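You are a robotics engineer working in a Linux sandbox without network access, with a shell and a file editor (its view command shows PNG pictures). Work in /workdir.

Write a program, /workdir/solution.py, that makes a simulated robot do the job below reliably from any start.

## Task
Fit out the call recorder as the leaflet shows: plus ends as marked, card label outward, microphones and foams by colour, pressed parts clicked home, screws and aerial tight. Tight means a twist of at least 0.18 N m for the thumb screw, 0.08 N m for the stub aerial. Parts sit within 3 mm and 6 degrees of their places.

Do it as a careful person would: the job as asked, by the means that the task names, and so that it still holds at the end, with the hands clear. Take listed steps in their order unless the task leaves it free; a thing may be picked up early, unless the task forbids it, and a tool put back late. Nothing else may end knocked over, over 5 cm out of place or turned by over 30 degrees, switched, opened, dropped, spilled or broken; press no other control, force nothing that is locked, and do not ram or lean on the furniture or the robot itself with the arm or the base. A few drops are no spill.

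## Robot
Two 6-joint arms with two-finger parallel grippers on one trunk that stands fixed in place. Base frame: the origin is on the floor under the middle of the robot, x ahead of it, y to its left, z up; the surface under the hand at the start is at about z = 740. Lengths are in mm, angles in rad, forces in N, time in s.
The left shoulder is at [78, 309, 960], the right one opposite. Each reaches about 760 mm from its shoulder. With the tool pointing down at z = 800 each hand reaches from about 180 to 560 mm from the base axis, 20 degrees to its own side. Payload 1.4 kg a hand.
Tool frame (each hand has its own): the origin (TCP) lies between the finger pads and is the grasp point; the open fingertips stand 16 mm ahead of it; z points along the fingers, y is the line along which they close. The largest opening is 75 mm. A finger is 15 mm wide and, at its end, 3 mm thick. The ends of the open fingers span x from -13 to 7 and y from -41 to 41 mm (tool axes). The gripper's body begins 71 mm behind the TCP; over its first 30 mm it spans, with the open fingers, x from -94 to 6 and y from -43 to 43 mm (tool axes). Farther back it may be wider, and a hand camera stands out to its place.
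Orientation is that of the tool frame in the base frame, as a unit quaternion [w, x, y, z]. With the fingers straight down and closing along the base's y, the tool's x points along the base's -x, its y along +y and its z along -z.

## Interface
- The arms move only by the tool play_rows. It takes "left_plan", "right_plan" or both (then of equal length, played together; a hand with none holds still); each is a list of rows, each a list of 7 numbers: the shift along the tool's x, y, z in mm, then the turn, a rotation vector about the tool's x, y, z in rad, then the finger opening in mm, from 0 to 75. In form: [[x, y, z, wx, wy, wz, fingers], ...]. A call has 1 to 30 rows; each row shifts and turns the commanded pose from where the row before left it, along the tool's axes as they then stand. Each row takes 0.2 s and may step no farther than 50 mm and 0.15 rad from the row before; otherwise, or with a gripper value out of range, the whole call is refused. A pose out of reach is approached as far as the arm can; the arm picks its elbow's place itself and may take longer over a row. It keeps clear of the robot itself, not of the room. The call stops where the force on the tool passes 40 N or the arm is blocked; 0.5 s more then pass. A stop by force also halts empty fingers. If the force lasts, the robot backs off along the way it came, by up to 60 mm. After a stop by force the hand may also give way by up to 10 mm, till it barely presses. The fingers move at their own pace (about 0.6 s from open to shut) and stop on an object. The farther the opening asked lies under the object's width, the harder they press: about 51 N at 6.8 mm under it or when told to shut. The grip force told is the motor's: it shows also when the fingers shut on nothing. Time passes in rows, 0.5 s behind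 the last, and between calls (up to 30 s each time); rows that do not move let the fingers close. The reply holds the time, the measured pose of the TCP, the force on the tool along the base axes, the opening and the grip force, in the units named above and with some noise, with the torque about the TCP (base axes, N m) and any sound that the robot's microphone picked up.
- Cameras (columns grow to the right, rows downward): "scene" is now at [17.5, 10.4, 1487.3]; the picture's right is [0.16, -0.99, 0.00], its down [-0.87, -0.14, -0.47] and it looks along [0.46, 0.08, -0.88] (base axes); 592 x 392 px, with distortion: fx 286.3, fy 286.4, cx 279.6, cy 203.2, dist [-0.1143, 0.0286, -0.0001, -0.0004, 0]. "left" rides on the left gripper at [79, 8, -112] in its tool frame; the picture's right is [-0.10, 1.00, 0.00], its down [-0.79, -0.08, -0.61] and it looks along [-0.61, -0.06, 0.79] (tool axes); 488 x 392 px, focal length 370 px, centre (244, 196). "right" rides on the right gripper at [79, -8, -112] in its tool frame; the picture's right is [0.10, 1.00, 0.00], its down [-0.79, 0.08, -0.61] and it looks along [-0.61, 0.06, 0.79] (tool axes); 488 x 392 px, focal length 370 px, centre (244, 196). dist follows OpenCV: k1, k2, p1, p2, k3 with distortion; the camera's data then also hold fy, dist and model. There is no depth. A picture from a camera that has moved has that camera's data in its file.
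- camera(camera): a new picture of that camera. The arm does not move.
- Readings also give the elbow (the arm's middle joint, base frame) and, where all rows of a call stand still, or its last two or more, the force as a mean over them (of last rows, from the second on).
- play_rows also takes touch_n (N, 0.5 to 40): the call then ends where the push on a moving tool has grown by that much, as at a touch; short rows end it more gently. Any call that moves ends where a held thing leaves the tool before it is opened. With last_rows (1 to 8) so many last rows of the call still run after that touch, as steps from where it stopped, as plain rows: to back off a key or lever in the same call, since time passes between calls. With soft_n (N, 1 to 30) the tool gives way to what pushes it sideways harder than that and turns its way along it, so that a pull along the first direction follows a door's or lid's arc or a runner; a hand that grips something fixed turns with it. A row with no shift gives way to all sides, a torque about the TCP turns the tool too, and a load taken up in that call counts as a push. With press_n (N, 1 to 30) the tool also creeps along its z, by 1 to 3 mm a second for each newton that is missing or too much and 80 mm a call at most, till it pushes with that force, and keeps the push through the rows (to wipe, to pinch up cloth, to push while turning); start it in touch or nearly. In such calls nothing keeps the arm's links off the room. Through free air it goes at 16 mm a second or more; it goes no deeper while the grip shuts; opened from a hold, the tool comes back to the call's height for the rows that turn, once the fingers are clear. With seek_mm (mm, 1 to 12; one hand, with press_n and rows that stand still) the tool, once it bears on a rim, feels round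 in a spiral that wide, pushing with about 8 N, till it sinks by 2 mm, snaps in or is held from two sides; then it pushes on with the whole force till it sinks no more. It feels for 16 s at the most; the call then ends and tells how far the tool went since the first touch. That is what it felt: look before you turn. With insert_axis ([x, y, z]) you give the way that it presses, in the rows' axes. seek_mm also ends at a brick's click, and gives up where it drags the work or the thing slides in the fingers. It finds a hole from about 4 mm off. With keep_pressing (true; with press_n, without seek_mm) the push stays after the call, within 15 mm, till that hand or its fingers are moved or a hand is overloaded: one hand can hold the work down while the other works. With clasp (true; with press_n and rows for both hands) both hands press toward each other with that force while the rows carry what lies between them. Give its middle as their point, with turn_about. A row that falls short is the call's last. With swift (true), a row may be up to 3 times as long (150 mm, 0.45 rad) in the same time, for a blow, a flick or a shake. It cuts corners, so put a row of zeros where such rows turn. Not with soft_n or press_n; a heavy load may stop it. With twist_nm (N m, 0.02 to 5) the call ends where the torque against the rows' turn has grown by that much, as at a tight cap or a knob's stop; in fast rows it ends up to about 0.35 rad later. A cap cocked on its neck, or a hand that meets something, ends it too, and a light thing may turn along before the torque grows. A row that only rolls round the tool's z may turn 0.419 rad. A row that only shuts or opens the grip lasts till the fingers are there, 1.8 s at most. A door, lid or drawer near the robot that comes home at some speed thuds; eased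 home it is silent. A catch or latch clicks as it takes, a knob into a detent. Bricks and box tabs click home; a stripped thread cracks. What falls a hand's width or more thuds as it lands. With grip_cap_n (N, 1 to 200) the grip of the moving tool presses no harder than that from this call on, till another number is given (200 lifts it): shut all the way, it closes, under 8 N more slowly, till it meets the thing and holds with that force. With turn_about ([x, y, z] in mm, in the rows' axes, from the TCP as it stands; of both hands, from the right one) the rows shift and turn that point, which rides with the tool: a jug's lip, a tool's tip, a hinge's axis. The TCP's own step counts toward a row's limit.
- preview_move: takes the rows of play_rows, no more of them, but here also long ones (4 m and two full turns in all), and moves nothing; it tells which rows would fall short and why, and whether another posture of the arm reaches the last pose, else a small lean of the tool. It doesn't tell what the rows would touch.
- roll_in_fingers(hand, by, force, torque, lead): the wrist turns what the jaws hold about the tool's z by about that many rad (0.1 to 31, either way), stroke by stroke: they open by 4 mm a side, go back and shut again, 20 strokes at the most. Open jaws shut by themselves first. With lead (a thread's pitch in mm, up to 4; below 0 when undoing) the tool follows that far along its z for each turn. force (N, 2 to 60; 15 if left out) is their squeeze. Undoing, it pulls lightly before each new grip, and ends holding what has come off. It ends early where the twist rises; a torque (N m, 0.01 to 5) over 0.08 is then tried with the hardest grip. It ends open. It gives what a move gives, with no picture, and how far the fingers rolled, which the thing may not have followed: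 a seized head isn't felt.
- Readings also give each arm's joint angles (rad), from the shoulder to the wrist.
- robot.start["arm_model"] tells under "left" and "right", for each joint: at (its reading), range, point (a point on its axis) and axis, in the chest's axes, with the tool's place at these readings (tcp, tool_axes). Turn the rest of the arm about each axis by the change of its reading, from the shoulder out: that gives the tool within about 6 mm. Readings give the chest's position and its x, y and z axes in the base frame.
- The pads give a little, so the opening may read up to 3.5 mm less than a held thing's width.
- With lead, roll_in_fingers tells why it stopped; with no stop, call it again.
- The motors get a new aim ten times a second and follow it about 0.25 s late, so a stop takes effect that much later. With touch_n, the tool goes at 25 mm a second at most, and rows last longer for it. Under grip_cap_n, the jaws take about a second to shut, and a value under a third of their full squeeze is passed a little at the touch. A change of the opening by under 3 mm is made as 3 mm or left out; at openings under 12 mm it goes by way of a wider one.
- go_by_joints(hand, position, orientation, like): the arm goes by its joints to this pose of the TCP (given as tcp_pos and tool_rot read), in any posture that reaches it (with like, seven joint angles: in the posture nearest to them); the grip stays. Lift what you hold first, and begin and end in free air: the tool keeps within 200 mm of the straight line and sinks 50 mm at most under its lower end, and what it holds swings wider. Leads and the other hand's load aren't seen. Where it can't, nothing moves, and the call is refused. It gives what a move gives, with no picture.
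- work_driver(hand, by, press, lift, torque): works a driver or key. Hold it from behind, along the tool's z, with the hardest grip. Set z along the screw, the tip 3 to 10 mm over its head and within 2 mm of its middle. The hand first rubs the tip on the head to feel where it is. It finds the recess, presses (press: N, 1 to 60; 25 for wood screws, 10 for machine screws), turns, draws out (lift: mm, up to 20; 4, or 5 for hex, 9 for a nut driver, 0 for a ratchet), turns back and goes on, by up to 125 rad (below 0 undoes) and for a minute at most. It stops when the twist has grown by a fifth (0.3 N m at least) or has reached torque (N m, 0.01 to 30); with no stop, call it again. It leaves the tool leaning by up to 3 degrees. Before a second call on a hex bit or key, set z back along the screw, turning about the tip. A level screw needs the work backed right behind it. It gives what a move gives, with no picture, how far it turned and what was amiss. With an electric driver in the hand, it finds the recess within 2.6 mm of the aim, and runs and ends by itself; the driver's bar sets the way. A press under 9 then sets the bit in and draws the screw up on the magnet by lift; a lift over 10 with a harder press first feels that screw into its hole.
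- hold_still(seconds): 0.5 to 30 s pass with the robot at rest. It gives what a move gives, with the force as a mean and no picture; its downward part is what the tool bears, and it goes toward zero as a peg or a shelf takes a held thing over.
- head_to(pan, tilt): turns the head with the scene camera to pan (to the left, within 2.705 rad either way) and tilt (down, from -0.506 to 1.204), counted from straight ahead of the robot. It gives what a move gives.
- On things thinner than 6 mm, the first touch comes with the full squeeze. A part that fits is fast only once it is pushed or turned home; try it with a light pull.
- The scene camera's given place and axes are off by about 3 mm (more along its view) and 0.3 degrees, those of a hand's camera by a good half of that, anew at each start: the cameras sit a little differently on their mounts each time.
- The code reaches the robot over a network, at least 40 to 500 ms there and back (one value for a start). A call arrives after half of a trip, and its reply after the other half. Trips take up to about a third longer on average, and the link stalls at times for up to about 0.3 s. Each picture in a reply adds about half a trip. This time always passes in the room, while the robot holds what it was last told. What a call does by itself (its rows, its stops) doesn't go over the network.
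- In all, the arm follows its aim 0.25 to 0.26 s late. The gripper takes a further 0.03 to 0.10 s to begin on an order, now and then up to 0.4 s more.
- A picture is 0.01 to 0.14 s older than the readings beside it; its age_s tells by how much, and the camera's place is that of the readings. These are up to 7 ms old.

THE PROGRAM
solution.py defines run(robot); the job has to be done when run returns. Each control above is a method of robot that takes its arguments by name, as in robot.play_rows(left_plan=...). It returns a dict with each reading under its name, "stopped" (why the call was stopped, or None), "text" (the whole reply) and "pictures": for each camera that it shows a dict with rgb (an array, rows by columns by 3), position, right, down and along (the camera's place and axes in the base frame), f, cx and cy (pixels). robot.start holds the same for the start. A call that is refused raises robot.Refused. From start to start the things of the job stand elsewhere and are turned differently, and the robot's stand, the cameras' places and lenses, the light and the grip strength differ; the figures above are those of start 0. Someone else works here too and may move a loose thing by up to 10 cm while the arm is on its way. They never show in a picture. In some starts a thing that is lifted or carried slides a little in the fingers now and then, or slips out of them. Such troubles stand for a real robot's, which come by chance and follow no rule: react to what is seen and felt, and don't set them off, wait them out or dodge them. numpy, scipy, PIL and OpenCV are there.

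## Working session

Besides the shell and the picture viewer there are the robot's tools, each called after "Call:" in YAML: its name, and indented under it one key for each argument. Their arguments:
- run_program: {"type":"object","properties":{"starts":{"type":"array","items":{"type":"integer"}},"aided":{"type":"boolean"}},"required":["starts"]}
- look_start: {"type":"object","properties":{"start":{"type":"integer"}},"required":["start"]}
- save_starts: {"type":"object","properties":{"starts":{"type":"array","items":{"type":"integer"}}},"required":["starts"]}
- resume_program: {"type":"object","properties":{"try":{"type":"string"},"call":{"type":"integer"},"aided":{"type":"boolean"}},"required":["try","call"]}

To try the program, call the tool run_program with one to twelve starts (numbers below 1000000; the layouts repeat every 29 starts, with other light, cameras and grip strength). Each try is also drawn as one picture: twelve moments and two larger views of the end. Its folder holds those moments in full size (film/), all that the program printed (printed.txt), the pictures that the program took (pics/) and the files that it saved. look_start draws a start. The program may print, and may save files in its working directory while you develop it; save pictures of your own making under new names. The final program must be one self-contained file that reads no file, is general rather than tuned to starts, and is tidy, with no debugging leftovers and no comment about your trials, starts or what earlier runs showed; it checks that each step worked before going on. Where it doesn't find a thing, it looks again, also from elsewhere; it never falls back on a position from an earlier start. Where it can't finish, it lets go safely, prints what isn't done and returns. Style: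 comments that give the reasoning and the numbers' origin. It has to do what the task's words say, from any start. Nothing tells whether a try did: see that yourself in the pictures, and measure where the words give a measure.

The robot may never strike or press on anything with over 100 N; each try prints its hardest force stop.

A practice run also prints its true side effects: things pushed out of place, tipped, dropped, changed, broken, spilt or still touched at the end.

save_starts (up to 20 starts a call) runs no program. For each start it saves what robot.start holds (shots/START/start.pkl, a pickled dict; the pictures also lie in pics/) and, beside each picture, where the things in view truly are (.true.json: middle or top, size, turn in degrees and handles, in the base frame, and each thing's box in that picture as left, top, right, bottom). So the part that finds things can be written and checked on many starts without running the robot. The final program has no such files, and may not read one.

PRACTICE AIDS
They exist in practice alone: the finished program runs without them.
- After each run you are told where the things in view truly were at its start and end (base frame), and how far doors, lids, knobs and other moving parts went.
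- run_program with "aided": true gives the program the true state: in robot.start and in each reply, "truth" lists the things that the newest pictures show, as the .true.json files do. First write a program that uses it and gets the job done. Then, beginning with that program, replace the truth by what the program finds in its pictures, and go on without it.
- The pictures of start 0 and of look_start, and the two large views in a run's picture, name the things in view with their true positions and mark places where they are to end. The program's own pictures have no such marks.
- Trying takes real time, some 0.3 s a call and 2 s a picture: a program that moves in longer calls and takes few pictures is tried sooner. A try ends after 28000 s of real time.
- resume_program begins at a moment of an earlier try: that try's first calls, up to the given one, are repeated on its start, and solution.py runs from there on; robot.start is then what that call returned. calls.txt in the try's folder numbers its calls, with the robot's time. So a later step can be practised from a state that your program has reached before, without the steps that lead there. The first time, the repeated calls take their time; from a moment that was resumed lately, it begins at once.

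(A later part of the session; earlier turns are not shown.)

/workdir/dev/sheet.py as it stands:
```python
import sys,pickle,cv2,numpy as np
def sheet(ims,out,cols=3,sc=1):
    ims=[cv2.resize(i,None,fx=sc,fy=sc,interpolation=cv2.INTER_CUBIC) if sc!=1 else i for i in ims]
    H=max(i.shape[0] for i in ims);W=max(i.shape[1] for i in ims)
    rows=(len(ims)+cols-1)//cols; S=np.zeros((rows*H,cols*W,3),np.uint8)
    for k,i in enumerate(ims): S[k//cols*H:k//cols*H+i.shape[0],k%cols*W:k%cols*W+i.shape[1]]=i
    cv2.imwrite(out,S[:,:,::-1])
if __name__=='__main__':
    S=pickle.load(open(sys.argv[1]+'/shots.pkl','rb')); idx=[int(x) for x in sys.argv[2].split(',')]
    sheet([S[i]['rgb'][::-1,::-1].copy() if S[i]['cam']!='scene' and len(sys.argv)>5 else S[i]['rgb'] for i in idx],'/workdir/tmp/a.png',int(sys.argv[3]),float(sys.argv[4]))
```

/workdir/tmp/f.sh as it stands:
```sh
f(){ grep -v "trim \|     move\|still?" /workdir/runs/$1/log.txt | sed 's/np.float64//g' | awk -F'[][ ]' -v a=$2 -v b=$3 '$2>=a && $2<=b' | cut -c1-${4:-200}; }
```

```bash
cd /workdir && . tmp/f.sh; f 025_start64 340 440 170; echo; f 025_start68 225 395 170
```

```text
[350 574] hop [ 0.48 -0.45] -> [-0.89 -2.84 17.57] [-3.7, 2.2, 14.9] [1.15 1.61]
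[361 588] hop [ 0.2  -0.83] -> [-1.04 -3.23 17.65] [-4.7, 1.2, 16.2] [1.15 1.61]
[372 602] hop [ 0.03 -1.39] -> [-1.17 -3.77 17.42] [-5.0, 2.6, 15.1] [1.15 1.61]
[381 613] hop [-3.99 -5.73] -> [-4.73 -7.2   5.73] [-0.7, 0.3, 4.3] [1.15 1.61]
[382 614] drawn [-13.48 -13.12   5.79] [-1.7, 0.7, 0.8]
[383 616] upright [-20.41 -23.81   7.54] [1.7, -0.8, -0.6]
[384 618] glided [ 27.27 -23.62   3.38] [-2.5, 2.2, 2.1]
[384 618] !! Trying again: the card did not go down into its place
[387 622] advance card
[390 625] look left [('case', (0.64), (0.65)), ('card', (0.58), (0.61))] ov/0390.jpg
[394 630] look left [('case', (0.63), (0.64))] ov/0394.jpg
[394 630] in hand [-0.11  0.5   1.44 -0.01  0.   -0.02] case:[ 4.  -3.   1.2] card:[ 3.7 -4.2  4.2]
[403 642] touch [-0.8   1.22 11.17] [-2.5, -0.3, 5.5]
[414 656] hop [0.81 1.75] -> [ 0.83  0.46 12.91] [-3.0, 0.1, 8.9] [1.19 2.88]
[420 664] hop [-0.21 -0.08] -> [-1.62 -2.78 17.67] [-3.0, 2.2, 12.2] [1.19 2.88]
[426 672] hop [ 0.38 -0.94] -> [-0.99 -3.28 17.68] [-2.7, 2.2, 11.6] [1.19 2.88]
[432 680] hop [-0.72  0.51] -> [-2.01 -2.13 17.84] [-3.0, 1.3, 10.8] [1.19 2.88]
[438 688] hop [ 0.54 -2.03] -> [-0.87 -4.72 17.62] [-2.7, 1.3, 10.6] [1.19 2.88]

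[227 379] look left [('card', (0.75), (0.85))] ov/0227.jpg
[230 381] look left [('card', (0.78), (0.8))] ov/0230.jpg
[234 388] at grip 14 [-0.06  0.02  0.18  0.   -0.   -0.  ]
[235 389] shut 1.1 58.1
[236 391] lifted [-0.76 -1.36  3.25  0.01 -0.   -0.  ]
[236 391] advance card
[239 398] look left [('case', (0.72), (0.29)), ('card', (0.58), (0.59))] ov/0239.jpg
[243 403] look left [('case', (0.76), (0.35))] ov/0243.jpg
[243 403] in hand [-1.26 -0.28 -0.05 -0.    0.01 -0.01] case:[ 0.8 -2.5  1.9] card:[ 0.9 -3.3  1.2]
[245 406] touch [ 0.94  3.81 12.11] [-1.2, 3.7, 2.5]
[250 412] hop [ 0.18 -0.03] -> [-1.12 -0.62  9.34] [-0.8, 1.7, 1.1] [1.14 1.49]
[251 414] drawn [-3.48  0.6   9.22] [0.8, -5.2, -1.5]
[252 416] upright [-10.64  -0.73  10.42] [-1.3, 4.9, 0.1]
[253 418] glided [-0.17 10.79  9.53] [0.9, -4.2, 2.7]
[254 419] bear 6.0 [-0.23  0.61 -1.12] [0.5, -1.6, 7.5] None None
[255 420] !! Trying again: the card did not go down into its place
[258 425] advance card
[261 428] look left [('case', (0.74), (0.31)), ('card', (0.84), (0.54))] ov/0261.jpg
[265 432] look left [('case', (0.73), (0.35))] ov/0265.jpg
[265 432] in hand [-1.27 -0.38  0.38 -0.01  0.01 -0.02] case:[ 1.5 -1.4  1.9] card:[ 1.3 -2.3  1.3]
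[274 444] touch [-0.54  3.2  11.71] [-1.4, 3.1, 2.6]
[280 452] hop [0.28 0.03] -> [-1.48 -0.29  8.8 ] [-0.3, 1.4, 2.1] [1.16 1.49]
[281 453] drawn [-4.04  0.27  9.65] [-0.4, -3.8, -1.2]
[282 455] upright [-6.47  1.14 11.61] [-1.2, 4.2, 1.8]
[283 457] glided [ 1.43  6.18 11.61] [0.7, -4.0, 3.9]
[284 458] bear 6.0 [-0.29  0.69 -1.22] [-0.5, -1.3, 8.5] None None
[285 460] !! Trying again: the card did not go down into its place
[288 464] advance card
[291 468] look left [('case', (0.73), (0.31)), ('card', (0.87), (0.56))] ov/0291.jpg
[295 472] look left [('case', (0.71), (0.35))] ov/0295.jpg
[295 472] in hand [-1.22 -0.43  1.18 -0.01  0.01 -0.03] case:[ 1.4 -1.8  1.9] card:[ 1.8 -1.6  1.5]
[304 484] touch [-1.68  2.61 12.36] [-1.0, 3.2, 2.9]
[308 489] hop [-0.18 -0.11] -> [-3.07 -1.    8.31] [-1.7, 2.4, 2.7] [1.15 1.47]
[309 490] drawn [-3.8   0.08  9.59] [1.0, -4.3, -0.5]
[310 492] upright [-5.    1.98 11.47] [-1.5, 3.7, 2.0]
[311 494] glided [ 2.08  4.39 10.81] [2.4, -2.5, 9.8]
[312 496] bear 6.0 [-0.04  0.09 -0.29] [-0.5, -0.9, 9.0] None None
[313 497] !! Trying again: the card did not go down into its place
[316 501] advance card
[319 505] look left [('case', (0.74), (0.31)), ('card', (0.87), (0.58))] ov/0319.jpg
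[323 510] look left [('case', (0.73), (0.35))] ov/0323.jpg
[323 510] in hand [-1.26 -0.46  1.37 -0.01  0.01 -0.03] case:[ 1.4 -1.1  2. ] card:[ 1.6 -1.7  1.9]
[328 516] touch [ 0.46  3.68 13.02] [-1.9, 2.2, 4.2]
[335 526] hop [-0.3  -0.07] -> [-1.93 -0.86  7.92] [0.6, 0.9, 1.0] [1.11 1.46]
[336 527] drawn [-4.12  0.14  8.85] [1.3, -4.5, -0.2]
[337 529] upright [-4.7   2.45 11.01] [-1.9, 4.6, 2.4]
[338 530] glided [ 2.87  4.46 10.39] [0.8, -4.0, 9.2]
[339 532] bear 6.0 [-0.04  0.1  -0.2 ] [0.8, -2.7, 10.3] None None
[340 534] !! Trying again: the card did not go down into its place
[343 538] advance card
[346 542] look left [('case', (0.73), (0.32)), ('card', (0.88), (0.6))] ov/0346.jpg
[350 546] look left [('case', (0.71), (0.35))] ov/0350.jpg
[350 546] in hand [-1.31 -0.49  0.99 -0.01  0.01 -0.04] case:[ 1.3 -1.2  2. ] card:[ 1.6 -1.8  1.8]
[353 550] touch [-0.18  3.58 12.5 ] [-0.7, 2.6, 4.2]
[356 554] hop [ 0.07 -0.21] -> [-3.75 -1.18  8.32] [-0.7, 1.7, 2.5] [1.1  1.43]
[357 556] drawn [-4.18 -0.06  9.63] [1.9, -5.0, -1.5]
[358 557] upright [-6.15  1.83 11.36] [-1.6, 4.5, 1.9]
[359 559] glided [ 2.04  5.27 11.84] [1.3, -4.1, 3.8]
[360 561] bear 6.0 [-0.29  0.7  -1.63] [1.1, -0.4, 7.9] None None
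[361 562] !! Trying again: the card did not go down into its place
[364 566] advance card
[369 571] look left [('case', (0.75), (0.32)), ('card', (0.89), (0.6))] ov/0369.jpg
[373 576] look left [('case', (0.74), (0.35))] ov/0373.jpg
[373 576] in hand [-1.26 -0.51  1.1  -0.01  0.01 -0.04] case:[ 1.3 -1.3  2. ] card:[ 1.  -2.2  1.6]
[378 582] touch [ 0.13  3.28 12.56] [-1.1, 2.0, 4.6]
[382 588] hop [0.22 0.03] -> [-1.82 -0.82  7.64] [-1.2, 1.7, 0.9] [1.1  1.45]
[383 589] drawn [-4.64  0.01  8.73] [1.9, -4.9, -0.2]
[384 591] upright [-2.64 -0.53  6.64] [-1.7, 3.0, 0.9]
[385 592] glided [0.13 0.97 3.09] [1.0, -5.0, 7.0]
[386 594] bear 5.33 [-0.07  0.07 -1.35] [1.5, -2.4, 8.9] None None
[387 595]    >> heard: snap
[387 595] bear 10.67 [-0.38  0.22 -5.69] [-0.5, -1.7, 12.7] None None
[394 604] look left [('case', (0.75), (0.38)), ('card', (0.44), (0.95))] ov/0394.jpg
[394 604] check card True True 1 True [ 0.15 -0.37  0.07] [256.0, -116.0, 762.0] yaw -88.0 tilt 0 [303.0, -50.0, 764.0] yaw -90.0 tilt 0
[394 604] advance drier
[394 604] ===== drier drier left 5.2 [ 0.7  -0.11 -0.7 ] [691.0, 172.0, 755.0] yaw 28.0 tilt 0
```

```bash
cd /workdir && sed 's/np.float64//g' runs/025_start64/log.txt | awk -F'[][ ]' '$2>=394 && $2<=500' | cut -c1-150 | grep -v "  move"; . tmp/f.sh;  f 025_start66 205 262 150
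```

```text
[394 630] still? [ 0.12 -0.15  0.07  0.04  0.21  0.6 ]
[394 630] look left [('case', (0.63), (0.64))] ov/0394.jpg
[394 630] in hand [-0.11  0.5   1.44 -0.01  0.   -0.02] case:[ 4.  -3.   1.2] card:[ 3.7 -4.2  4.2]
[394 630]    trim [-1.1   3.65 -0.63 -4.37  1.61  3.68] [0. 0. 0. 0. 0. 0.]
[395 632]    trim [  3.29  -0.96  -0.43 -14.75 -18.8   -2.53] [ 0.64  0.    0.   -3.5   0.    0.  ]
[396 633]    trim [  1.23  -0.41  -0.59 -12.24  -9.32  13.62] [ 0.62  0.    0.   -5.12  0.    0.35]
[397 634]    trim [-1.03  0.71 -0.47 -8.39 -1.37 14.08] [ 0.61  0.    0.   -3.45  0.    0.34]
[398 635]    trim [ -0.06  -0.57  -0.55 -15.24  -6.75 -15.5 ] [ 0.59  0.    0.   -3.31 -1.34 -1.92]
[399 636]    trim [ 0.28  1.14 -0.36 -6.81 -8.44 -4.06] [ 0.57  0.    0.   -3.24  0.82 -0.31]
[400 638]    trim [ -0.23  -0.96  -0.39 -17.27  -6.01 -15.36] [ 0.56  0.    0.   -3.17 -1.2  -2.46]
[401 639]    trim [  0.16   0.41  -0.39 -10.28  -7.51  -5.59] [ 0.55  0.    0.   -3.11 -0.35 -1.5 ]
[402 640]    trim [ -0.35   0.28  -0.41 -11.29  -5.77  -5.81] [ 0.55  0.    0.   -3.1  -0.2  -1.5 ]
[403 642] touch [-0.8   1.22 11.17] [-2.5, -0.3, 5.5]
[404 643]    trim [  2.2    0.3    0.76 -14.71  -7.97  -5.96] [ 0.52  0.    0.   -2.95 -0.19 -1.42]
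[405 644]    trim [  1.89   0.48   0.84  14.52 -19.12  11.1 ] [ 0.43  0.    0.   -2.74  1.9  -2.59]
[406 646]    trim [  1.66   0.11   0.69  14.8  -17.6   13.54] [ 0.42  0.    0.   -5.93  4.61 -2.58]
[407 647]    trim [  1.6    0.07   0.63  14.76 -17.02  13.52] [ 0.42  0.    0.   -9.02  5.94 -2.57]
[408 648]    trim [  1.58   0.01   0.66  14.34 -17.15  13.47] [  0.42   0.     0.   -12.32   8.56  -2.57]
[409 649]    trim [  1.62  -0.02   0.67  14.29 -17.26  13.48] [  0.42   0.     0.   -15.55  11.29  -2.57]
[410 650]    trim [  1.38  -0.13   0.72  13.74 -16.    14.09] [  0.42   0.     0.   -17.03  12.14  -2.56]
[411 652]    trim [  1.56  -0.79   0.78   9.53 -18.51  -7.5 ] [  0.41   0.     0.   -18.47  11.42  -5.23]
[412 653]    trim [  1.75  -0.79   0.58   9.84 -18.89 -10.91] [  0.41   0.     0.   -21.87  11.36  -5.2 ]
[414 656] hop [0.81 1.75] -> [ 0.83  0.46 12.91] [-3.0, 0.1, 8.9] [1.19 2.88]
[415 657]    trim [  1.62  -1.77  -1.45   7.36 -12.53 -11.45] [  0.39   0.     0.   -20.89  10.86  -4.97]
[416 658]    trim [-6.5   1.06  1.23 11.31 12.25  4.69] [ -0.29  -1.56   0.   -16.39  10.33  -2.49]
[417 660]    trim [-0.28  0.12 -2.31  5.43  3.12  3.32] [  0.23   1.05   0.   -15.39   9.96  -1.85]
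[418 661]    trim [-0.08  0.21 -0.81  3.56 -2.71 -2.78] [  0.23   1.79   0.   -15.21   9.85  -2.3 ]
[420 664] hop [-0.21 -0.08] -> [-1.62 -2.78 17.67] [-3.0, 2.2, 12.2] [1.19 2.88]
[421 665]    trim [  0.91   0.96  -0.77  -2.66 -16.22  -4.38] [  0.22   1.7    0.   -14.47   9.37  -2.19]
[422 666]    trim [  0.56   0.33  -1.    -5.39 -13.66  -4.36] [  0.22   1.69   0.   -14.39   9.95  -4.69]
[423 668]    trim [  0.47   0.29  -0.96  -5.53 -13.1   -1.41] [  0.22   1.69   0.   -14.33   9.91  -7.07]
[424 669]    trim [  0.27   0.21  -0.95  -5.4  -11.19  10.67] [  0.21   1.66   0.   -14.07   9.73  -5.42]
[426 672] hop [ 0.38 -0.94] -> [-0.99 -3.28 17.68] [-2.7, 2.2, 11.6] [1.19 2.88]
[427 673]    trim [ -1.28  -1.26  -0.95  -9.3  -19.46  11.19] [  0.21   1.61   0.   -13.66   9.44  -5.26]
[428 674]    trim [ -0.69  -0.57  -1.17 -11.84 -19.46   3.75] [  0.12   1.58   0.   -13.41   9.28  -4.99]
[429 676]    trim [ -0.64  -0.26  -1.13 -11.49 -20.57  -2.41] [  0.11   1.56   0.   -13.28   7.64  -5.1 ]
[430 677]    trim [ -0.1   -0.18  -1.13 -11.53 -23.81 -13.54] [  0.11   1.54   0.   -13.06   7.51  -5.68]
[432 680] hop [-0.72  0.51] -> [-2.01 -2.13 17.84] [-3.0, 1.3, 10.8] [1.19 2.88]
[433 681]    trim [  2.17   1.01  -0.94 -14.1  -28.38 -14.56] [  0.11   1.51   0.   -12.84   7.38  -5.59]
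[434 682]    trim [  1.49   0.72  -0.91 -14.71 -23.91   6.73] [  1.3    1.46   0.   -12.43   7.15  -7.89]
[435 684]    trim [-3.45  0.52 -1.06 -6.62 -9.87  4.02] [ 0.03  1.43  0.   -8.63  6.98 -7.7 ]
[436 685]    trim [ -0.22  -0.26  -0.83 -11.78 -20.43   6.94] [-0.27  1.4   0.   -8.21  6.87 -7.57]
[438 688] hop [ 0.54 -2.03] -> [-0.87 -4.72 17.62] [-2.7, 1.3, 10.6] [1.19 2.88]
[439 689]    trim [ -2.71   2.63  -0.85 -14.73 -26.5    7.75] [-0.27  1.36  0.   -7.97  6.67 -7.36]
[440 690]    trim [-2.07  0.98 -0.94  3.66 10.31  2.2 ] [-0.34  1.9   0.43 -4.78  5.8  -5.88]
[441 692]    trim [-1.72  0.81 -0.54  2.24  7.3   2.2 ] [-0.34  2.18  0.43 -2.73  5.77 -3.92]
[442 693]    trim [-1.77  0.78 -0.63  3.12  7.27  1.44] [-0.34  2.18  0.43  0.77  5.76 -3.91]
[443 694]    trim [-1.3   0.53 -0.66  2.26  5.45  1.37] [-0.34  4.16  0.43  2.38  5.74 -1.8 ]
[444 695]    trim [-1.06  0.56 -0.62  1.81  2.96 -3.45] [-0.34  5.83  0.43  3.49  5.7  -2.71]
[445 696]    trim [-1.19  0.48 -0.6   1.73  4.33  7.14] [-0.33  7.74  0.42  4.54  5.61  0.23]
[446 698]    trim [ -1.18   0.24  -0.8   -0.09   2.75 -20.52] [-0.32  7.42  0.4   4.35  4.7  -1.36]
[447 699]    trim [-0.84  0.49 -0.59  1.62  2.4   5.34] [-0.3   7.63  0.39  4.77  4.91  0.54]
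[449 702] hop [ 2.51 -0.57] -> [ 0.89 -3.76 17.38] [-2.2, 2.0, 11.6] [1.19 2.88]
[450 703]    trim [ -2.12   0.52  -0.64  -4.7  -10.92   6.11] [-0.29  7.23  0.37  4.52  4.66  0.51]
[451 704]    trim [ -1.34   0.43  -0.66  -5.01 -14.29  -3.13] [-0.28  7.13  0.36  7.65  4.59  1.65]
[452 706]    trim [ -0.97   0.3   -0.68  -5.52 -15.86  -4.82] [-0.28  7.11  0.36  8.95  4.58  1.65]
[453 707]    trim [ -0.97   0.3   -0.68  -5.52 -15.86  -4.82] [-0.28  7.11  0.36 11.63  4.58  1.65]
[454 708]    trim [ -1.     0.32  -0.68  -5.48 -15.77  -4.82] [-0.28  7.11  0.36 14.33  4.58  1.65]
[455 709]    trim [ -0.84   0.26  -0.65  -5.7  -16.43  -5.48] [-0.28  7.1   0.36 16.91  4.57  1.65]
[456 711]    trim [  0.1   -0.18  -0.66  -7.55 -20.32  -5.49] [-0.28  7.05  0.36 16.29  4.54  1.64]
[458 714] hop [2.89 0.96] -> [ 1.18 -2.37 17.39] [-1.0, 1.2, 10.7] [1.19 2.88]
[459 715]    trim [  1.18  -6.06  -0.65 -10.9  -28.06  -7.91] [-0.27  6.82  0.35 15.76  4.39  1.58]
[460 716]    trim [  1.26  -5.52  -0.99 -14.73 -23.42  -3.83] [-3.73  6.75  0.34 12.09  4.35  1.57]
[461 717]    trim [  1.28  -5.31  -1.1  -27.84 -16.9    3.59] [-5.02  6.59  0.33  8.3   4.24  1.53]
[462 719]    trim [  1.3   -5.02  -1.03 -27.8  -16.79   4.35] [-5.01  6.58  0.33  4.79  0.73  1.53]
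[463 720]    trim [  1.3   -5.02  -1.03 -27.8  -16.79   4.35] [-5.01  6.58  0.33  1.29 -2.77  1.53]
[464 721]    trim [  1.15  -4.95  -0.94 -27.79 -16.78   4.35] [-5.01  6.57  0.33 -2.22 -6.26  1.52]
[466 724] hop [1.36 0.24] -> [ 0.35 -2.36 17.8 ] [-2.1, 1.8, 12.8] [1.19 2.88]
[467 725]    trim [  1.15  -5.31  -0.86 -34.58 -26.93   4.42] [-4.83  6.34  0.32 -2.14 -6.04  1.47]
[468 727]    trim [ 0.89  1.9  -1.17 11.78 -3.54 -2.15] [-4.29  6.45  0.89 -2.   -2.18 -0.12]
[469 728]    trim [ 0.68  2.38 -0.4  10.52 -2.43 -0.63] [-4.26  7.08  0.89 -1.99  0.91 -0.12]
[470 729]    trim [  0.66   2.51  -0.45   7.99  -2.26 -13.73] [-4.17  6.92  0.87 -1.95  4.03 -2.12]
[471 730]    trim [ 0.6   2.05 -0.47  3.87  1.14  2.47] [-4.07  6.77  0.85 -1.28  6.54 -2.23]
[472 731]    trim [ 0.68  2.04 -0.58  1.54  0.9  -4.64] [-4.02  6.68  0.84 -1.26  9.41 -2.32]
[473 733]    trim [  0.67   1.9   -0.54   0.74   0.69 -10.68] [-3.98  6.62  0.83 -1.25 12.79 -2.51]
[474 734]    trim [  0.67   1.9   -0.54   0.74   0.69 -10.68] [-3.98  6.62  0.83 -1.25 16.29 -2.51]
[475 735]    trim [  0.38   1.44  -0.57  -1.95   2.36 -10.83] [-3.96  6.59  0.82 -1.25 18.58 -2.5 ]
[477 738] hop [-5.05 -0.46] -> [-6.59 -2.67 17.27] [-2.1, 1.1, 12.4] [1.19 2.88]
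[478 740]    trim [ -1.6    2.03  -0.51  -6.66  -6.23 -13.45] [-3.84  6.38  0.8  -1.21 18.01 -2.42]
[479 741]    trim [-1.86  1.37 -0.43 -9.53 -4.36  3.79] [-3.74  6.21  0.78  1.13 18.48 -1.38]
[480 742]    trim [ -1.83   0.92  -0.38 -11.07  -3.16  18.51] [-3.66  6.08  0.76  3.3  18.07  1.03]
[481 743]    trim [ -1.38   0.75  -0.53 -11.38  -4.3   16.8 ] [-3.64  6.06  0.76  5.14 18.01  2.8 ]
[482 744]    trim [ -1.41   0.56  -0.68 -14.26  -5.9  -15.21] [-3.47  5.77  0.72  4.89 16.71  1.65]
[483 746]    trim [ -0.97   0.31  -0.71 -15.37  -7.83 -14.39] [-3.46  5.74  0.72  5.92 16.64  1.24]
[484 747]    trim [ -0.87   0.5   -0.71 -15.39  -7.74 -13.38] [-3.45  5.74  0.72  8.61 16.62  1.23]
[485 748]    trim [ -0.89   0.62  -0.65 -15.15  -7.27 -13.12] [-3.45  5.73  0.72 11.61 16.59  1.23]
[486 749]    trim [ -0.83   0.76  -0.65 -15.15  -7.24 -12.66] [-3.44  5.72  0.72 14.38 16.58  1.23]
[488 752] hop [-4.06  0.42] -> [-5.52 -2.45 17.46] [-3.0, 0.5, 11.3] [1.19 2.88]
[489 754]    trim [ -1.95   1.25  -0.67 -20.66 -17.26 -12.65] [-3.31  5.49  0.69 13.81 15.92  1.18]
[490 755]    trim [  0.53  -1.84  -0.7  -18.47   4.76  -3.88] [-3.02  5.46  1.55 10.38 14.53  1.19]
[491 756]    trim [ 0.83 -1.59 -0.    0.59 -4.27  8.77] [-2.17  5.2   1.47  9.88 10.78 -0.24]
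[492 757]    trim [ 2.55  2.51 -0.12  3.15 -4.48  1.55] [ 1.12  5.02  1.42  9.39 10.41 -3.15]
[493 758]    trim [ 0.49 -0.49 -0.06  2.45 -1.26  8.35] [ 0.8   4.88  1.39  9.13 10.13 -4.24]
[494 760]    trim [ 0.85 -0.45 -0.08  2.76 -2.82  1.21] [ 0.79  4.83  1.37  6.62 10.02 -3.81]
[495 761]    trim [ 0.84 -0.44 -0.06  2.49 -3.41  1.13] [ 0.79  4.82  1.37  3.65 10.   -3.8 ]
[496 762]    trim [ 1.   -0.43 -0.07  2.54 -4.24 -1.92] [ 0.78  4.8   1.36  1.06  9.96 -3.78]
[497 763]    trim [ 0.56 -0.21 -0.08  3.49 -2.32 -1.91] [ 0.78  4.78  1.36  0.48  9.92 -3.77]
[498 765] hop [-2.77  2.39] -> [-5.01  0.94  7.77] [-1.1, 1.4, 5.9] [1.19 2.88]
[499 766] drawn [-6.84  0.81  8.53] [2.4, 2.3, 0.1]
[500 768] upright [-2.68  0.81  9.02] [0.8, 0.5, 2.0]
[205 359] glided [0.16 1.6  9.4 ] [1.7, -2.3, 1.7]
[206 360] bear 5.33 [-0.56  0.81 -4.04] [1.4, -1.0, 4.7] None None
[207 362]    >> heard: snap
[207 362] bear 10.67 [ -0.9    0.98 -10.24] [1.1, -1.1, 11.6] None None
[214 370] look left [('case', (0.61), (0.53)), ('cell 3', (0.56), (0.94))] ov/0214.jpg
[214 370] check cell 3 True True 1 True [0.9  2.53 0.02] [368.0, -15.0, 762.0] yaw 91.0 tilt 16 [324.0, -23.0, 764.0] yaw 91.0 tilt 0
[214 370] advance card
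[214 370] ===== card card left 2.5 [ 0.01  0.   -1.  ] [486.0, 428.0, 765.0] yaw -89.0 tilt 0
[218 380] look left [('card', (0.6), (0.85))] ov/0218.jpg
[221 383] look left [('card', (0.64), (0.86))] ov/0221.jpg
[223 387] at grip 14 [-0.39  0.95  0.59 -0.   -0.    0.  ]
[224 388] shut 1.0 59.4
[225 390] lifted [-0.31  0.17  1.38 -0.    0.01 -0.  ]
[225 390] advance card
[229 399] look left [('case', (0.64), (0.67)), ('card', (0.49), (0.53))] ov/0229.jpg
[233 404] look left [('case', (0.62), (0.59))] ov/0233.jpg
[233 404] in hand [-1.52  0.49  1.54  0.    0.01 -0.  ] case:[-11.3  -2.1   1.7] card:[-11.7  -4.2   2.2]
[237 409] touch [-0.31  3.14 12.79] [-1.2, 1.8, 5.1]
[241 414] hop [ 0.06 -0.19] -> [1.1  0.91 8.02] [-1.7, 1.8, 3.5] [1.16 1.55]
[242 416] drawn [4.62 0.5  9.24] [1.4, -4.2, 0.3]
[243 417] upright [3.42 1.6  7.48] [-1.0, 0.8, 2.5]
[244 419] glided [-0.77  2.08  6.84] [0.6, -3.9, 8.9]
[245 421] bear 5.33 [ 0.24 -0.36 -0.78] [0.7, -2.8, 9.5] None None
[246 422] bear 10.67 [-0.35 -1.27 -4.94] [0.9, -0.4, 11.0] None None
[247 424]    >> heard: snap
[247 424] bear 16.0 [ -0.68  -1.76 -10.25] [-0.5, 0.2, 18.1] None None
[254 432] look left [('case', (0.59), (0.74)), ('card', 0.0, (0.82))] ov/0254.jpg
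[254 432] check card True True 1 False [ 0.53 -1.11  0.02] [369.0, 44.0, 762.0] yaw 91.0 tilt 1 [324.0, -23.0, 764.0] yaw 91.0 tilt 0
[254 432] advance drier
[254 432] ===== drier drier left 2.3 [-0.01 -0.01 -1.  ] [370.0, 436.0, 755.0] yaw -171.0 tilt 0
[258 443] look left [('drier', (0.53), (1.0))] ov/0258.jpg
```

```bash
cd /workdir && . tmp/f.sh;  f 025_start64 498 580 170; f 025_start64 292 345 170; grep -n "SLOT\|RING\|CRADLES" dev/p2_models.py | head -20; cat dev/ov.py
```

```text
[498 765] hop [-2.77  2.39] -> [-5.01  0.94  7.77] [-1.1, 1.4, 5.9] [1.19 2.88]
[499 766] drawn [-6.84  0.81  8.53] [2.4, 2.3, 0.1]
[500 768] upright [-2.68  0.81  9.02] [0.8, 0.5, 2.0]
[501 769] glided [-1.43 -3.08  7.83] [-2.2, 3.0, 11.0]
[502 771] bear 6.0 [-0.38  1.05 -0.24] [-0.6, 1.5, 10.9] None None
[509 779] look left [('case', (0.64), (0.7)), ('card', (0.67), (0.95))] ov/0509.jpg
[509 779] check card False False 0 True [0.66 5.09 0.03] [353.0, 142.0, 767.0] yaw 92.0 tilt 1 [307.0, 76.0, 764.0] yaw 91.0 tilt 0
[509 779] advance card
[514 784] look left [('card', (0.62), (0.93))] ov/0514.jpg
[517 787] look left [('card', (0.73), (0.93))] ov/0517.jpg
[521 794] at grip 14 [ 0.19 -0.21 -0.09 -0.   -0.   -0.  ]
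[522 795] shut 1.1 57.1
[523 796] bear 5.33 [ 0.15 -0.09 -0.27] [1.4, -0.6, 7.2] None None
[524 798] bear 10.67 [ 0.1  -0.05 -1.64] [-0.3, 0.5, 11.8] None None
[525 800]    >> heard: snap
[525 800] bear 16.0 [-0.31  0.21 -5.65] [0.8, -1.3, 17.6] None None
[532 808] look left [('case', (0.62), (0.75)), ('card', (0.62), (0.87))] ov/0532.jpg
[532 808] check card True True 1 True [0.83 0.34 0.07] [353.0, 142.0, 762.0] yaw 91.0 tilt 2 [307.0, 76.0, 764.0] yaw 91.0 tilt 0
[532 808] advance drier
[532 808] ===== drier drier left 3.1 [ 0.42  0.27 -0.87] [514.0, 627.0, 755.0] yaw -45.0 tilt 0
[535 814] look left [('drier', (0.57), (1.0))] ov/0535.jpg
[539 818] look left [('drier', (0.49), (1.0))] ov/0539.jpg
[542 823] at grip 14 [-0.65 -0.44 -0.62  0.01 -0.    0.  ]
[543 824] shut 17.9 57.3
[544 827] lifted [ 7.04  1.8   2.48 -0.01  0.02  0.  ]
[546 828] look left [('drier', (0.56), (0.95))] ov/0546.jpg
[546 828] in hand [-0.11  0.03 -0.36 -0.   -0.02  0.  ] drier:[ 4.8 -2.7  1.2]
[546 828] advance drier
[549 834] look left [('case', (0.56), (0.77)), ('drier', (0.7), (0.93))] ov/0549.jpg
[553 839] look left [('case', (0.51), (0.78)), ('drier', (0.74), (0.93))] ov/0553.jpg
[553 839] in hand [-0.01  0.1  -0.72  0.   -0.02 -0.  ] case:[ 3.9 -3.7  1.1] drier:[ 3.6 -1.7  2.7]
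[563 853] hop [-0.31  0.25] -> [-5.99 -7.59 10.92] [-4.9, 3.8, 16.7] [1.16 1.45]
[567 858]    >> stopped in row 3 (left hand): the held thing left the tool; the commanded pose is now the measured one
[569 861] hop [0.83 0.38] -> [-7.1  -9.91  2.57] [-0.2, 0.3, 4.5] [1.16 1.45]
[570 863] glided [13.52 -7.8  -1.37] [0.1, -1.3, 3.0]
[570 863] !! Trying again: the drier did not go down into its place
[571 864] lost drier
[573 867] advance drier
[576 872] inspect left [321.34 130.74 761.84] doubt: ['leaflet', 'drier'] ov/0576.jpg
[579 880] survey ov/0579.jpg
[294 502] look left [('case', (0.65), (0.64)), ('card', (0.41), (0.72))] ov/0294.jpg
[298 506] look left [('case', (0.61), (0.64))] ov/0298.jpg
[298 506] in hand [-0.94  0.35  0.6  -0.    0.   -0.  ] case:[ 3.9 -2.8  1.3] card:[ 3.4 -4.8  2.9]
[301 511] touch [-0.72  0.89 10.07] [-1.8, 0.8, 5.9]
[312 525] hop [0.29 0.19] -> [-1.13 -2.38 17.73] [-2.9, 1.2, 11.6] [1.15 1.61]
[323 539] hop [-0.13 -0.32] -> [-1.39 -2.7  17.63] [-2.7, 1.4, 11.5] [1.15 1.61]
[328 546] hop [0.06 1.36] -> [-1.06 -1.08 17.39] [-3.6, 0.6, 12.0] [1.15 1.61]
[339 560] hop [0.49 0.04] -> [-0.66 -2.13 17.26] [-4.1, 1.7, 13.2] [1.15 1.61]
15:CRADLES = [(-56, 2), (-56, -44), (8, 2), (8, -44)]
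16:SLOT, RING, STUD = (66, -46), (66, 2), (0, 60.3)
67:    m.lathe([(12.9, FLOOR), (12.9, 15.3), (9.9, 15.3), (9.9, FLOOR + 0.1)], [None, BLACK, BLACK, BLACK, GREY], RING)
71:              drum(3, (DECK, 49), STUD), drum(13, (FLOOR, 16), RING), slab((51, 81), (-51.5, -40.5), (FLOOR, 20))]
78:    for x, y in CRADLES:
"""usage: ov.py run n1,n2,.. [cols] [scale] [crop x0,y0,x1,y1 in 2x px]"""
import sys,cv2,glob,os
from sheet import sheet
run=glob.glob('/workdir/runs/'+sys.argv[1]+'*')[0];ims=[]
have=[int(os.path.basename(p)[:4]) for p in glob.glob(run+'/ov/*.jpg')]
for n in sys.argv[2].split(','):
    n=min(have,key=lambda k:abs(k-int(n)))
    im=cv2.imread(f'{run}/ov/{n:04d}.jpg')[:,:,::-1].copy()
    if len(sys.argv)>5: a,b,c,d=map(int,sys.argv[5].split(','));im=im[b:d,a:c].copy()
    cv2.putText(im,str(n),(4,22),0,.8,(255,255,255),2);ims.append(im)
sheet(ims,'/workdir/tmp/a.png',int(sys.argv[3]) if len(sys.argv)>3 else 3,float(sys.argv[4]) if len(sys.argv)>4 else .6)
```

```bash
cd /workdir && PYTHONPATH=dev:$PYTHONPATH python dev/ov.py 025_start64 294,298,390,394,553,576 2 0.8; sed -n 1,110p dev/p2_models.py
```

```text
from p1_math import *

# ------------------------------------------------------------------ models
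# Sizes were measured from pictures of the parts, and colours are as they look
# from above once the table's is scaled to MAT's. Each thing's z axis points up as it
# stands or is fitted, from its lowest point; a cell's runs from minus to plus.
TABLE = 740.0
MAT, GREEN, GREY, HOLE, BLACK, STEEL, BRASS, RED, YELLOW, ORANGE, BLUE, WHITE, WOOD, PAPER = range(14)
PAINTS = np.float32([(180, 166, 136), (80, 84, 55), (106, 101, 89), (18, 17, 14), (46, 44, 40), (118, 113, 103),
                     (140, 100, 42), (145, 44, 35), (180, 142, 32), (165, 100, 45), (50, 58, 78), (215, 206, 192),
                     (187, 156, 109), (205, 195, 177)])

# Places in the case: x runs along the deck toward the yellow socket, y toward the deck.
FLOOR, RIM, DECK, LID_TOP = 7.0, 28.0, 40.0, 45.0
CRADLES = [(-56, 2), (-56, -44), (8, 2), (8, -44)]
SLOT, RING, STUD = (66, -46), (66, 2), (0, 60.3)
BOSSES = [(-102.2, -21), (102.2, -21)]
SOCKETS = {"red": (-85, 60.3), "yellow": (85, 60.3)}
HOLDER = shift(-78, -35, 8.6)       # where the card stands on the board


def slab(xs, ys, zs):
    """A box for the collision test."""
    low, high = np.sort([xs, ys, zs], 1).T
    return shift((low + high) / 2), (high - low) / 2, False


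def drum(radius, zs, centre=(0, 0)):
    """An upright cylinder for the collision test."""
    return shift(*centre, np.mean(zs)), np.array([radius, radius, (zs[1] - zs[0]) / 2]), True


class Kind:
    """A sort of thing: how it looks, the room it takes and how it can rest.
    A rest is (tilt of its axis, height of its middle over what it rests on)."""

    def __init__(self, mesh, solids, rests=((0, None),), turns=1, weight=0.0):
        self.mesh, self.solids, self.weight = mesh, solids, weight      # the weight in N, where it matters
        self.soft = False
        self.twin = None            # the turn end for end, where the thing then looks much the same
        self.turns = turns          # how often it looks the same in a full turn; 0 if round
        self.length = mesh.points[:, 2].max()
        self.middle = np.array([0, 0, self.length / 2])
        self.size = np.linalg.norm(mesh.points - self.middle, axis=1).max()
        self.big = self.size > 100
        self.rests = [(tilt, self.length / 2 if height is None else height) for tilt, height in rests]
        self.tilts = [tilt for tilt, height in rests if tilt or height is None]       # those on a bare top
        self.dots = mesh.dots(self.size / (9 if self.big else 6.5))
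        balls = []
        for pose, half, is_round in solids:
            r = min(half.min(), 14)
            lines = [np.linspace(r - h, h - r, int((h - r) / max(r, 8) + 1.8)) for h in half]
            points = np.stack(np.meshgrid(*lines), -1).reshape(-1, 3)
            if is_round:
                points = points[np.hypot(*points[:, :2].T) <= half[0] - r + 0.01] if r == half[0] else \
                    np.vstack([circle(half[0] - r, (0, 0, z), 8) for z in lines[2]])
            balls += [(*p, r) for p in apply(pose, points)]
        self.balls = np.array(balls)


def make_case():
    m = Mesh()
    m.box((-115, 115), (39.7, 81), (2.6, DECK), GREEN)
    m.loft([[(d - 115, d - 81, z), (115 - d, d - 81, z), (115 - d, 38.8 - d, z), (d - 115, 38.8 - d, z)]
            for d, z in ((0, 2.6), (0, RIM), (2.8, RIM), (2.8, FLOOR))], [None, GREEN, GREEN, GREEN, GREY])
    m.lathe([(2.9, DECK), (2.9, 48)], [None, BRASS, BRASS], STUD)
    m.lathe([(12.9, FLOOR), (12.9, 15.3), (9.9, 15.3), (9.9, FLOOR + 0.1)], [None, BLACK, BLACK, BLACK, GREY], RING)
    m.box((51, 81), (-51.5, -40.5), (FLOOR, 19), GREY, sure=False)
    solids = [slab((-115, 115), (39.7, 81), (0, DECK)), slab((-115, 115), (-81, 39), (0, FLOOR)),
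              slab((-115, 115), (-81, -78.2), (0, RIM)), slab((-115, 115), (36, 39), (0, RIM)),
              drum(3, (DECK, 49), STUD), drum(13, (FLOOR, 16), RING), slab((51, 81), (-51.5, -40.5), (FLOOR, 20))]
    for s, colour, boss, socket in zip((-1, 1), (RED, YELLOW), BOSSES, SOCKETS.values()):
        m.box((s * 92.15, s * 112.2), (-30.1, -11.9), (FLOOR, RIM + 0.3), GREEN)
        m.face(circle(3.07, (*boss, RIM + 0.4)), HOLE)
        m.face(circle(14, (*socket, DECK + 0.1), 32), colour)
        m.face(circle(6.1, (*socket, DECK + 0.2)), HOLE)
        solids += [slab((s * 112, s * 115), (-81, 39), (0, RIM)), slab((s * 92, s * 113), (-30, -12), (0, RIM))]
    for x, y in CRADLES:
        m.patch((x + 1.2, x + 12.2), (y - 2, y + 2), FLOOR + 0.1, RED)
        m.patch((x + 4.7, x + 8.7), (y - 5.5, y + 5.5), FLOOR + 0.1, RED)
        for s in (-1, 1):
            m.box((x + s * 26, x + s * 29), (y - 7, y + 7), (FLOOR, 27.7), STEEL, sure=False)
            for t in (-1, 1):
                m.box((x + s * 16.85, x + s * 22.25), (y + t * 13.65, y + t * 15.65), (FLOOR, 21.1), BLACK)
            solids += [slab((x + s * 25, x + s * 29), (y - 7, y + 7), (FLOOR, 28)),
                       slab((x + s * 17, x + s * 22), (y - 15.6, y + 15.6), (FLOOR, 21))]
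    return Kind(m.done(creases=True), solids, weight=8.5)


def make_lid():
    m = Mesh()
    m.box((-115, 115), (-59.9, 59.9), (6, 22.8), GREEN)       # it stands on four tabs, 6 mm high
    m.loft([[(d - 35, d - 7, z), (35 - d, d - 7, z), (35 - d, 7 - d, z), (d - 35, 7 - d, z)]
            for d, z in ((0.3, 22.8), (0.3, 39.3), (1.7, 41))], [None, BLACK, BLACK, BLACK])       # the handle
    for x, _ in BOSSES:
        m.face(circle(3.5, (x, 0, 22.9)), HOLE)
    return Kind(m.done(creases=True), [slab((-115, 115), (-60, 60), (0, 23)), slab((-35, 35), (-7, 7), (23, 41))], weight=2.2)


def make_plank(length, width, height, fittings=()):
    m, boxes = Mesh(), [((-length, length), (-width, width), (0, height)), *fittings]
    for box in boxes:
        m.box(*box, WOOD, sure=box is boxes[0])
    return Kind(m.done(creases=True), [slab(*box) for box in boxes], turns=2)


def make_leaflet():
    """An A3 sheet on a stand, leaning back by 33 degrees. It is known by its three darkest pictures."""
    lean, m, dark = turn(0.57 * Y), Mesh(), Mesh()
    m.face(apply(lean, [(0, 210, 2), (0, -210, 2), (0, -210, 301), (0, 210, 301)]), PAPER)
```

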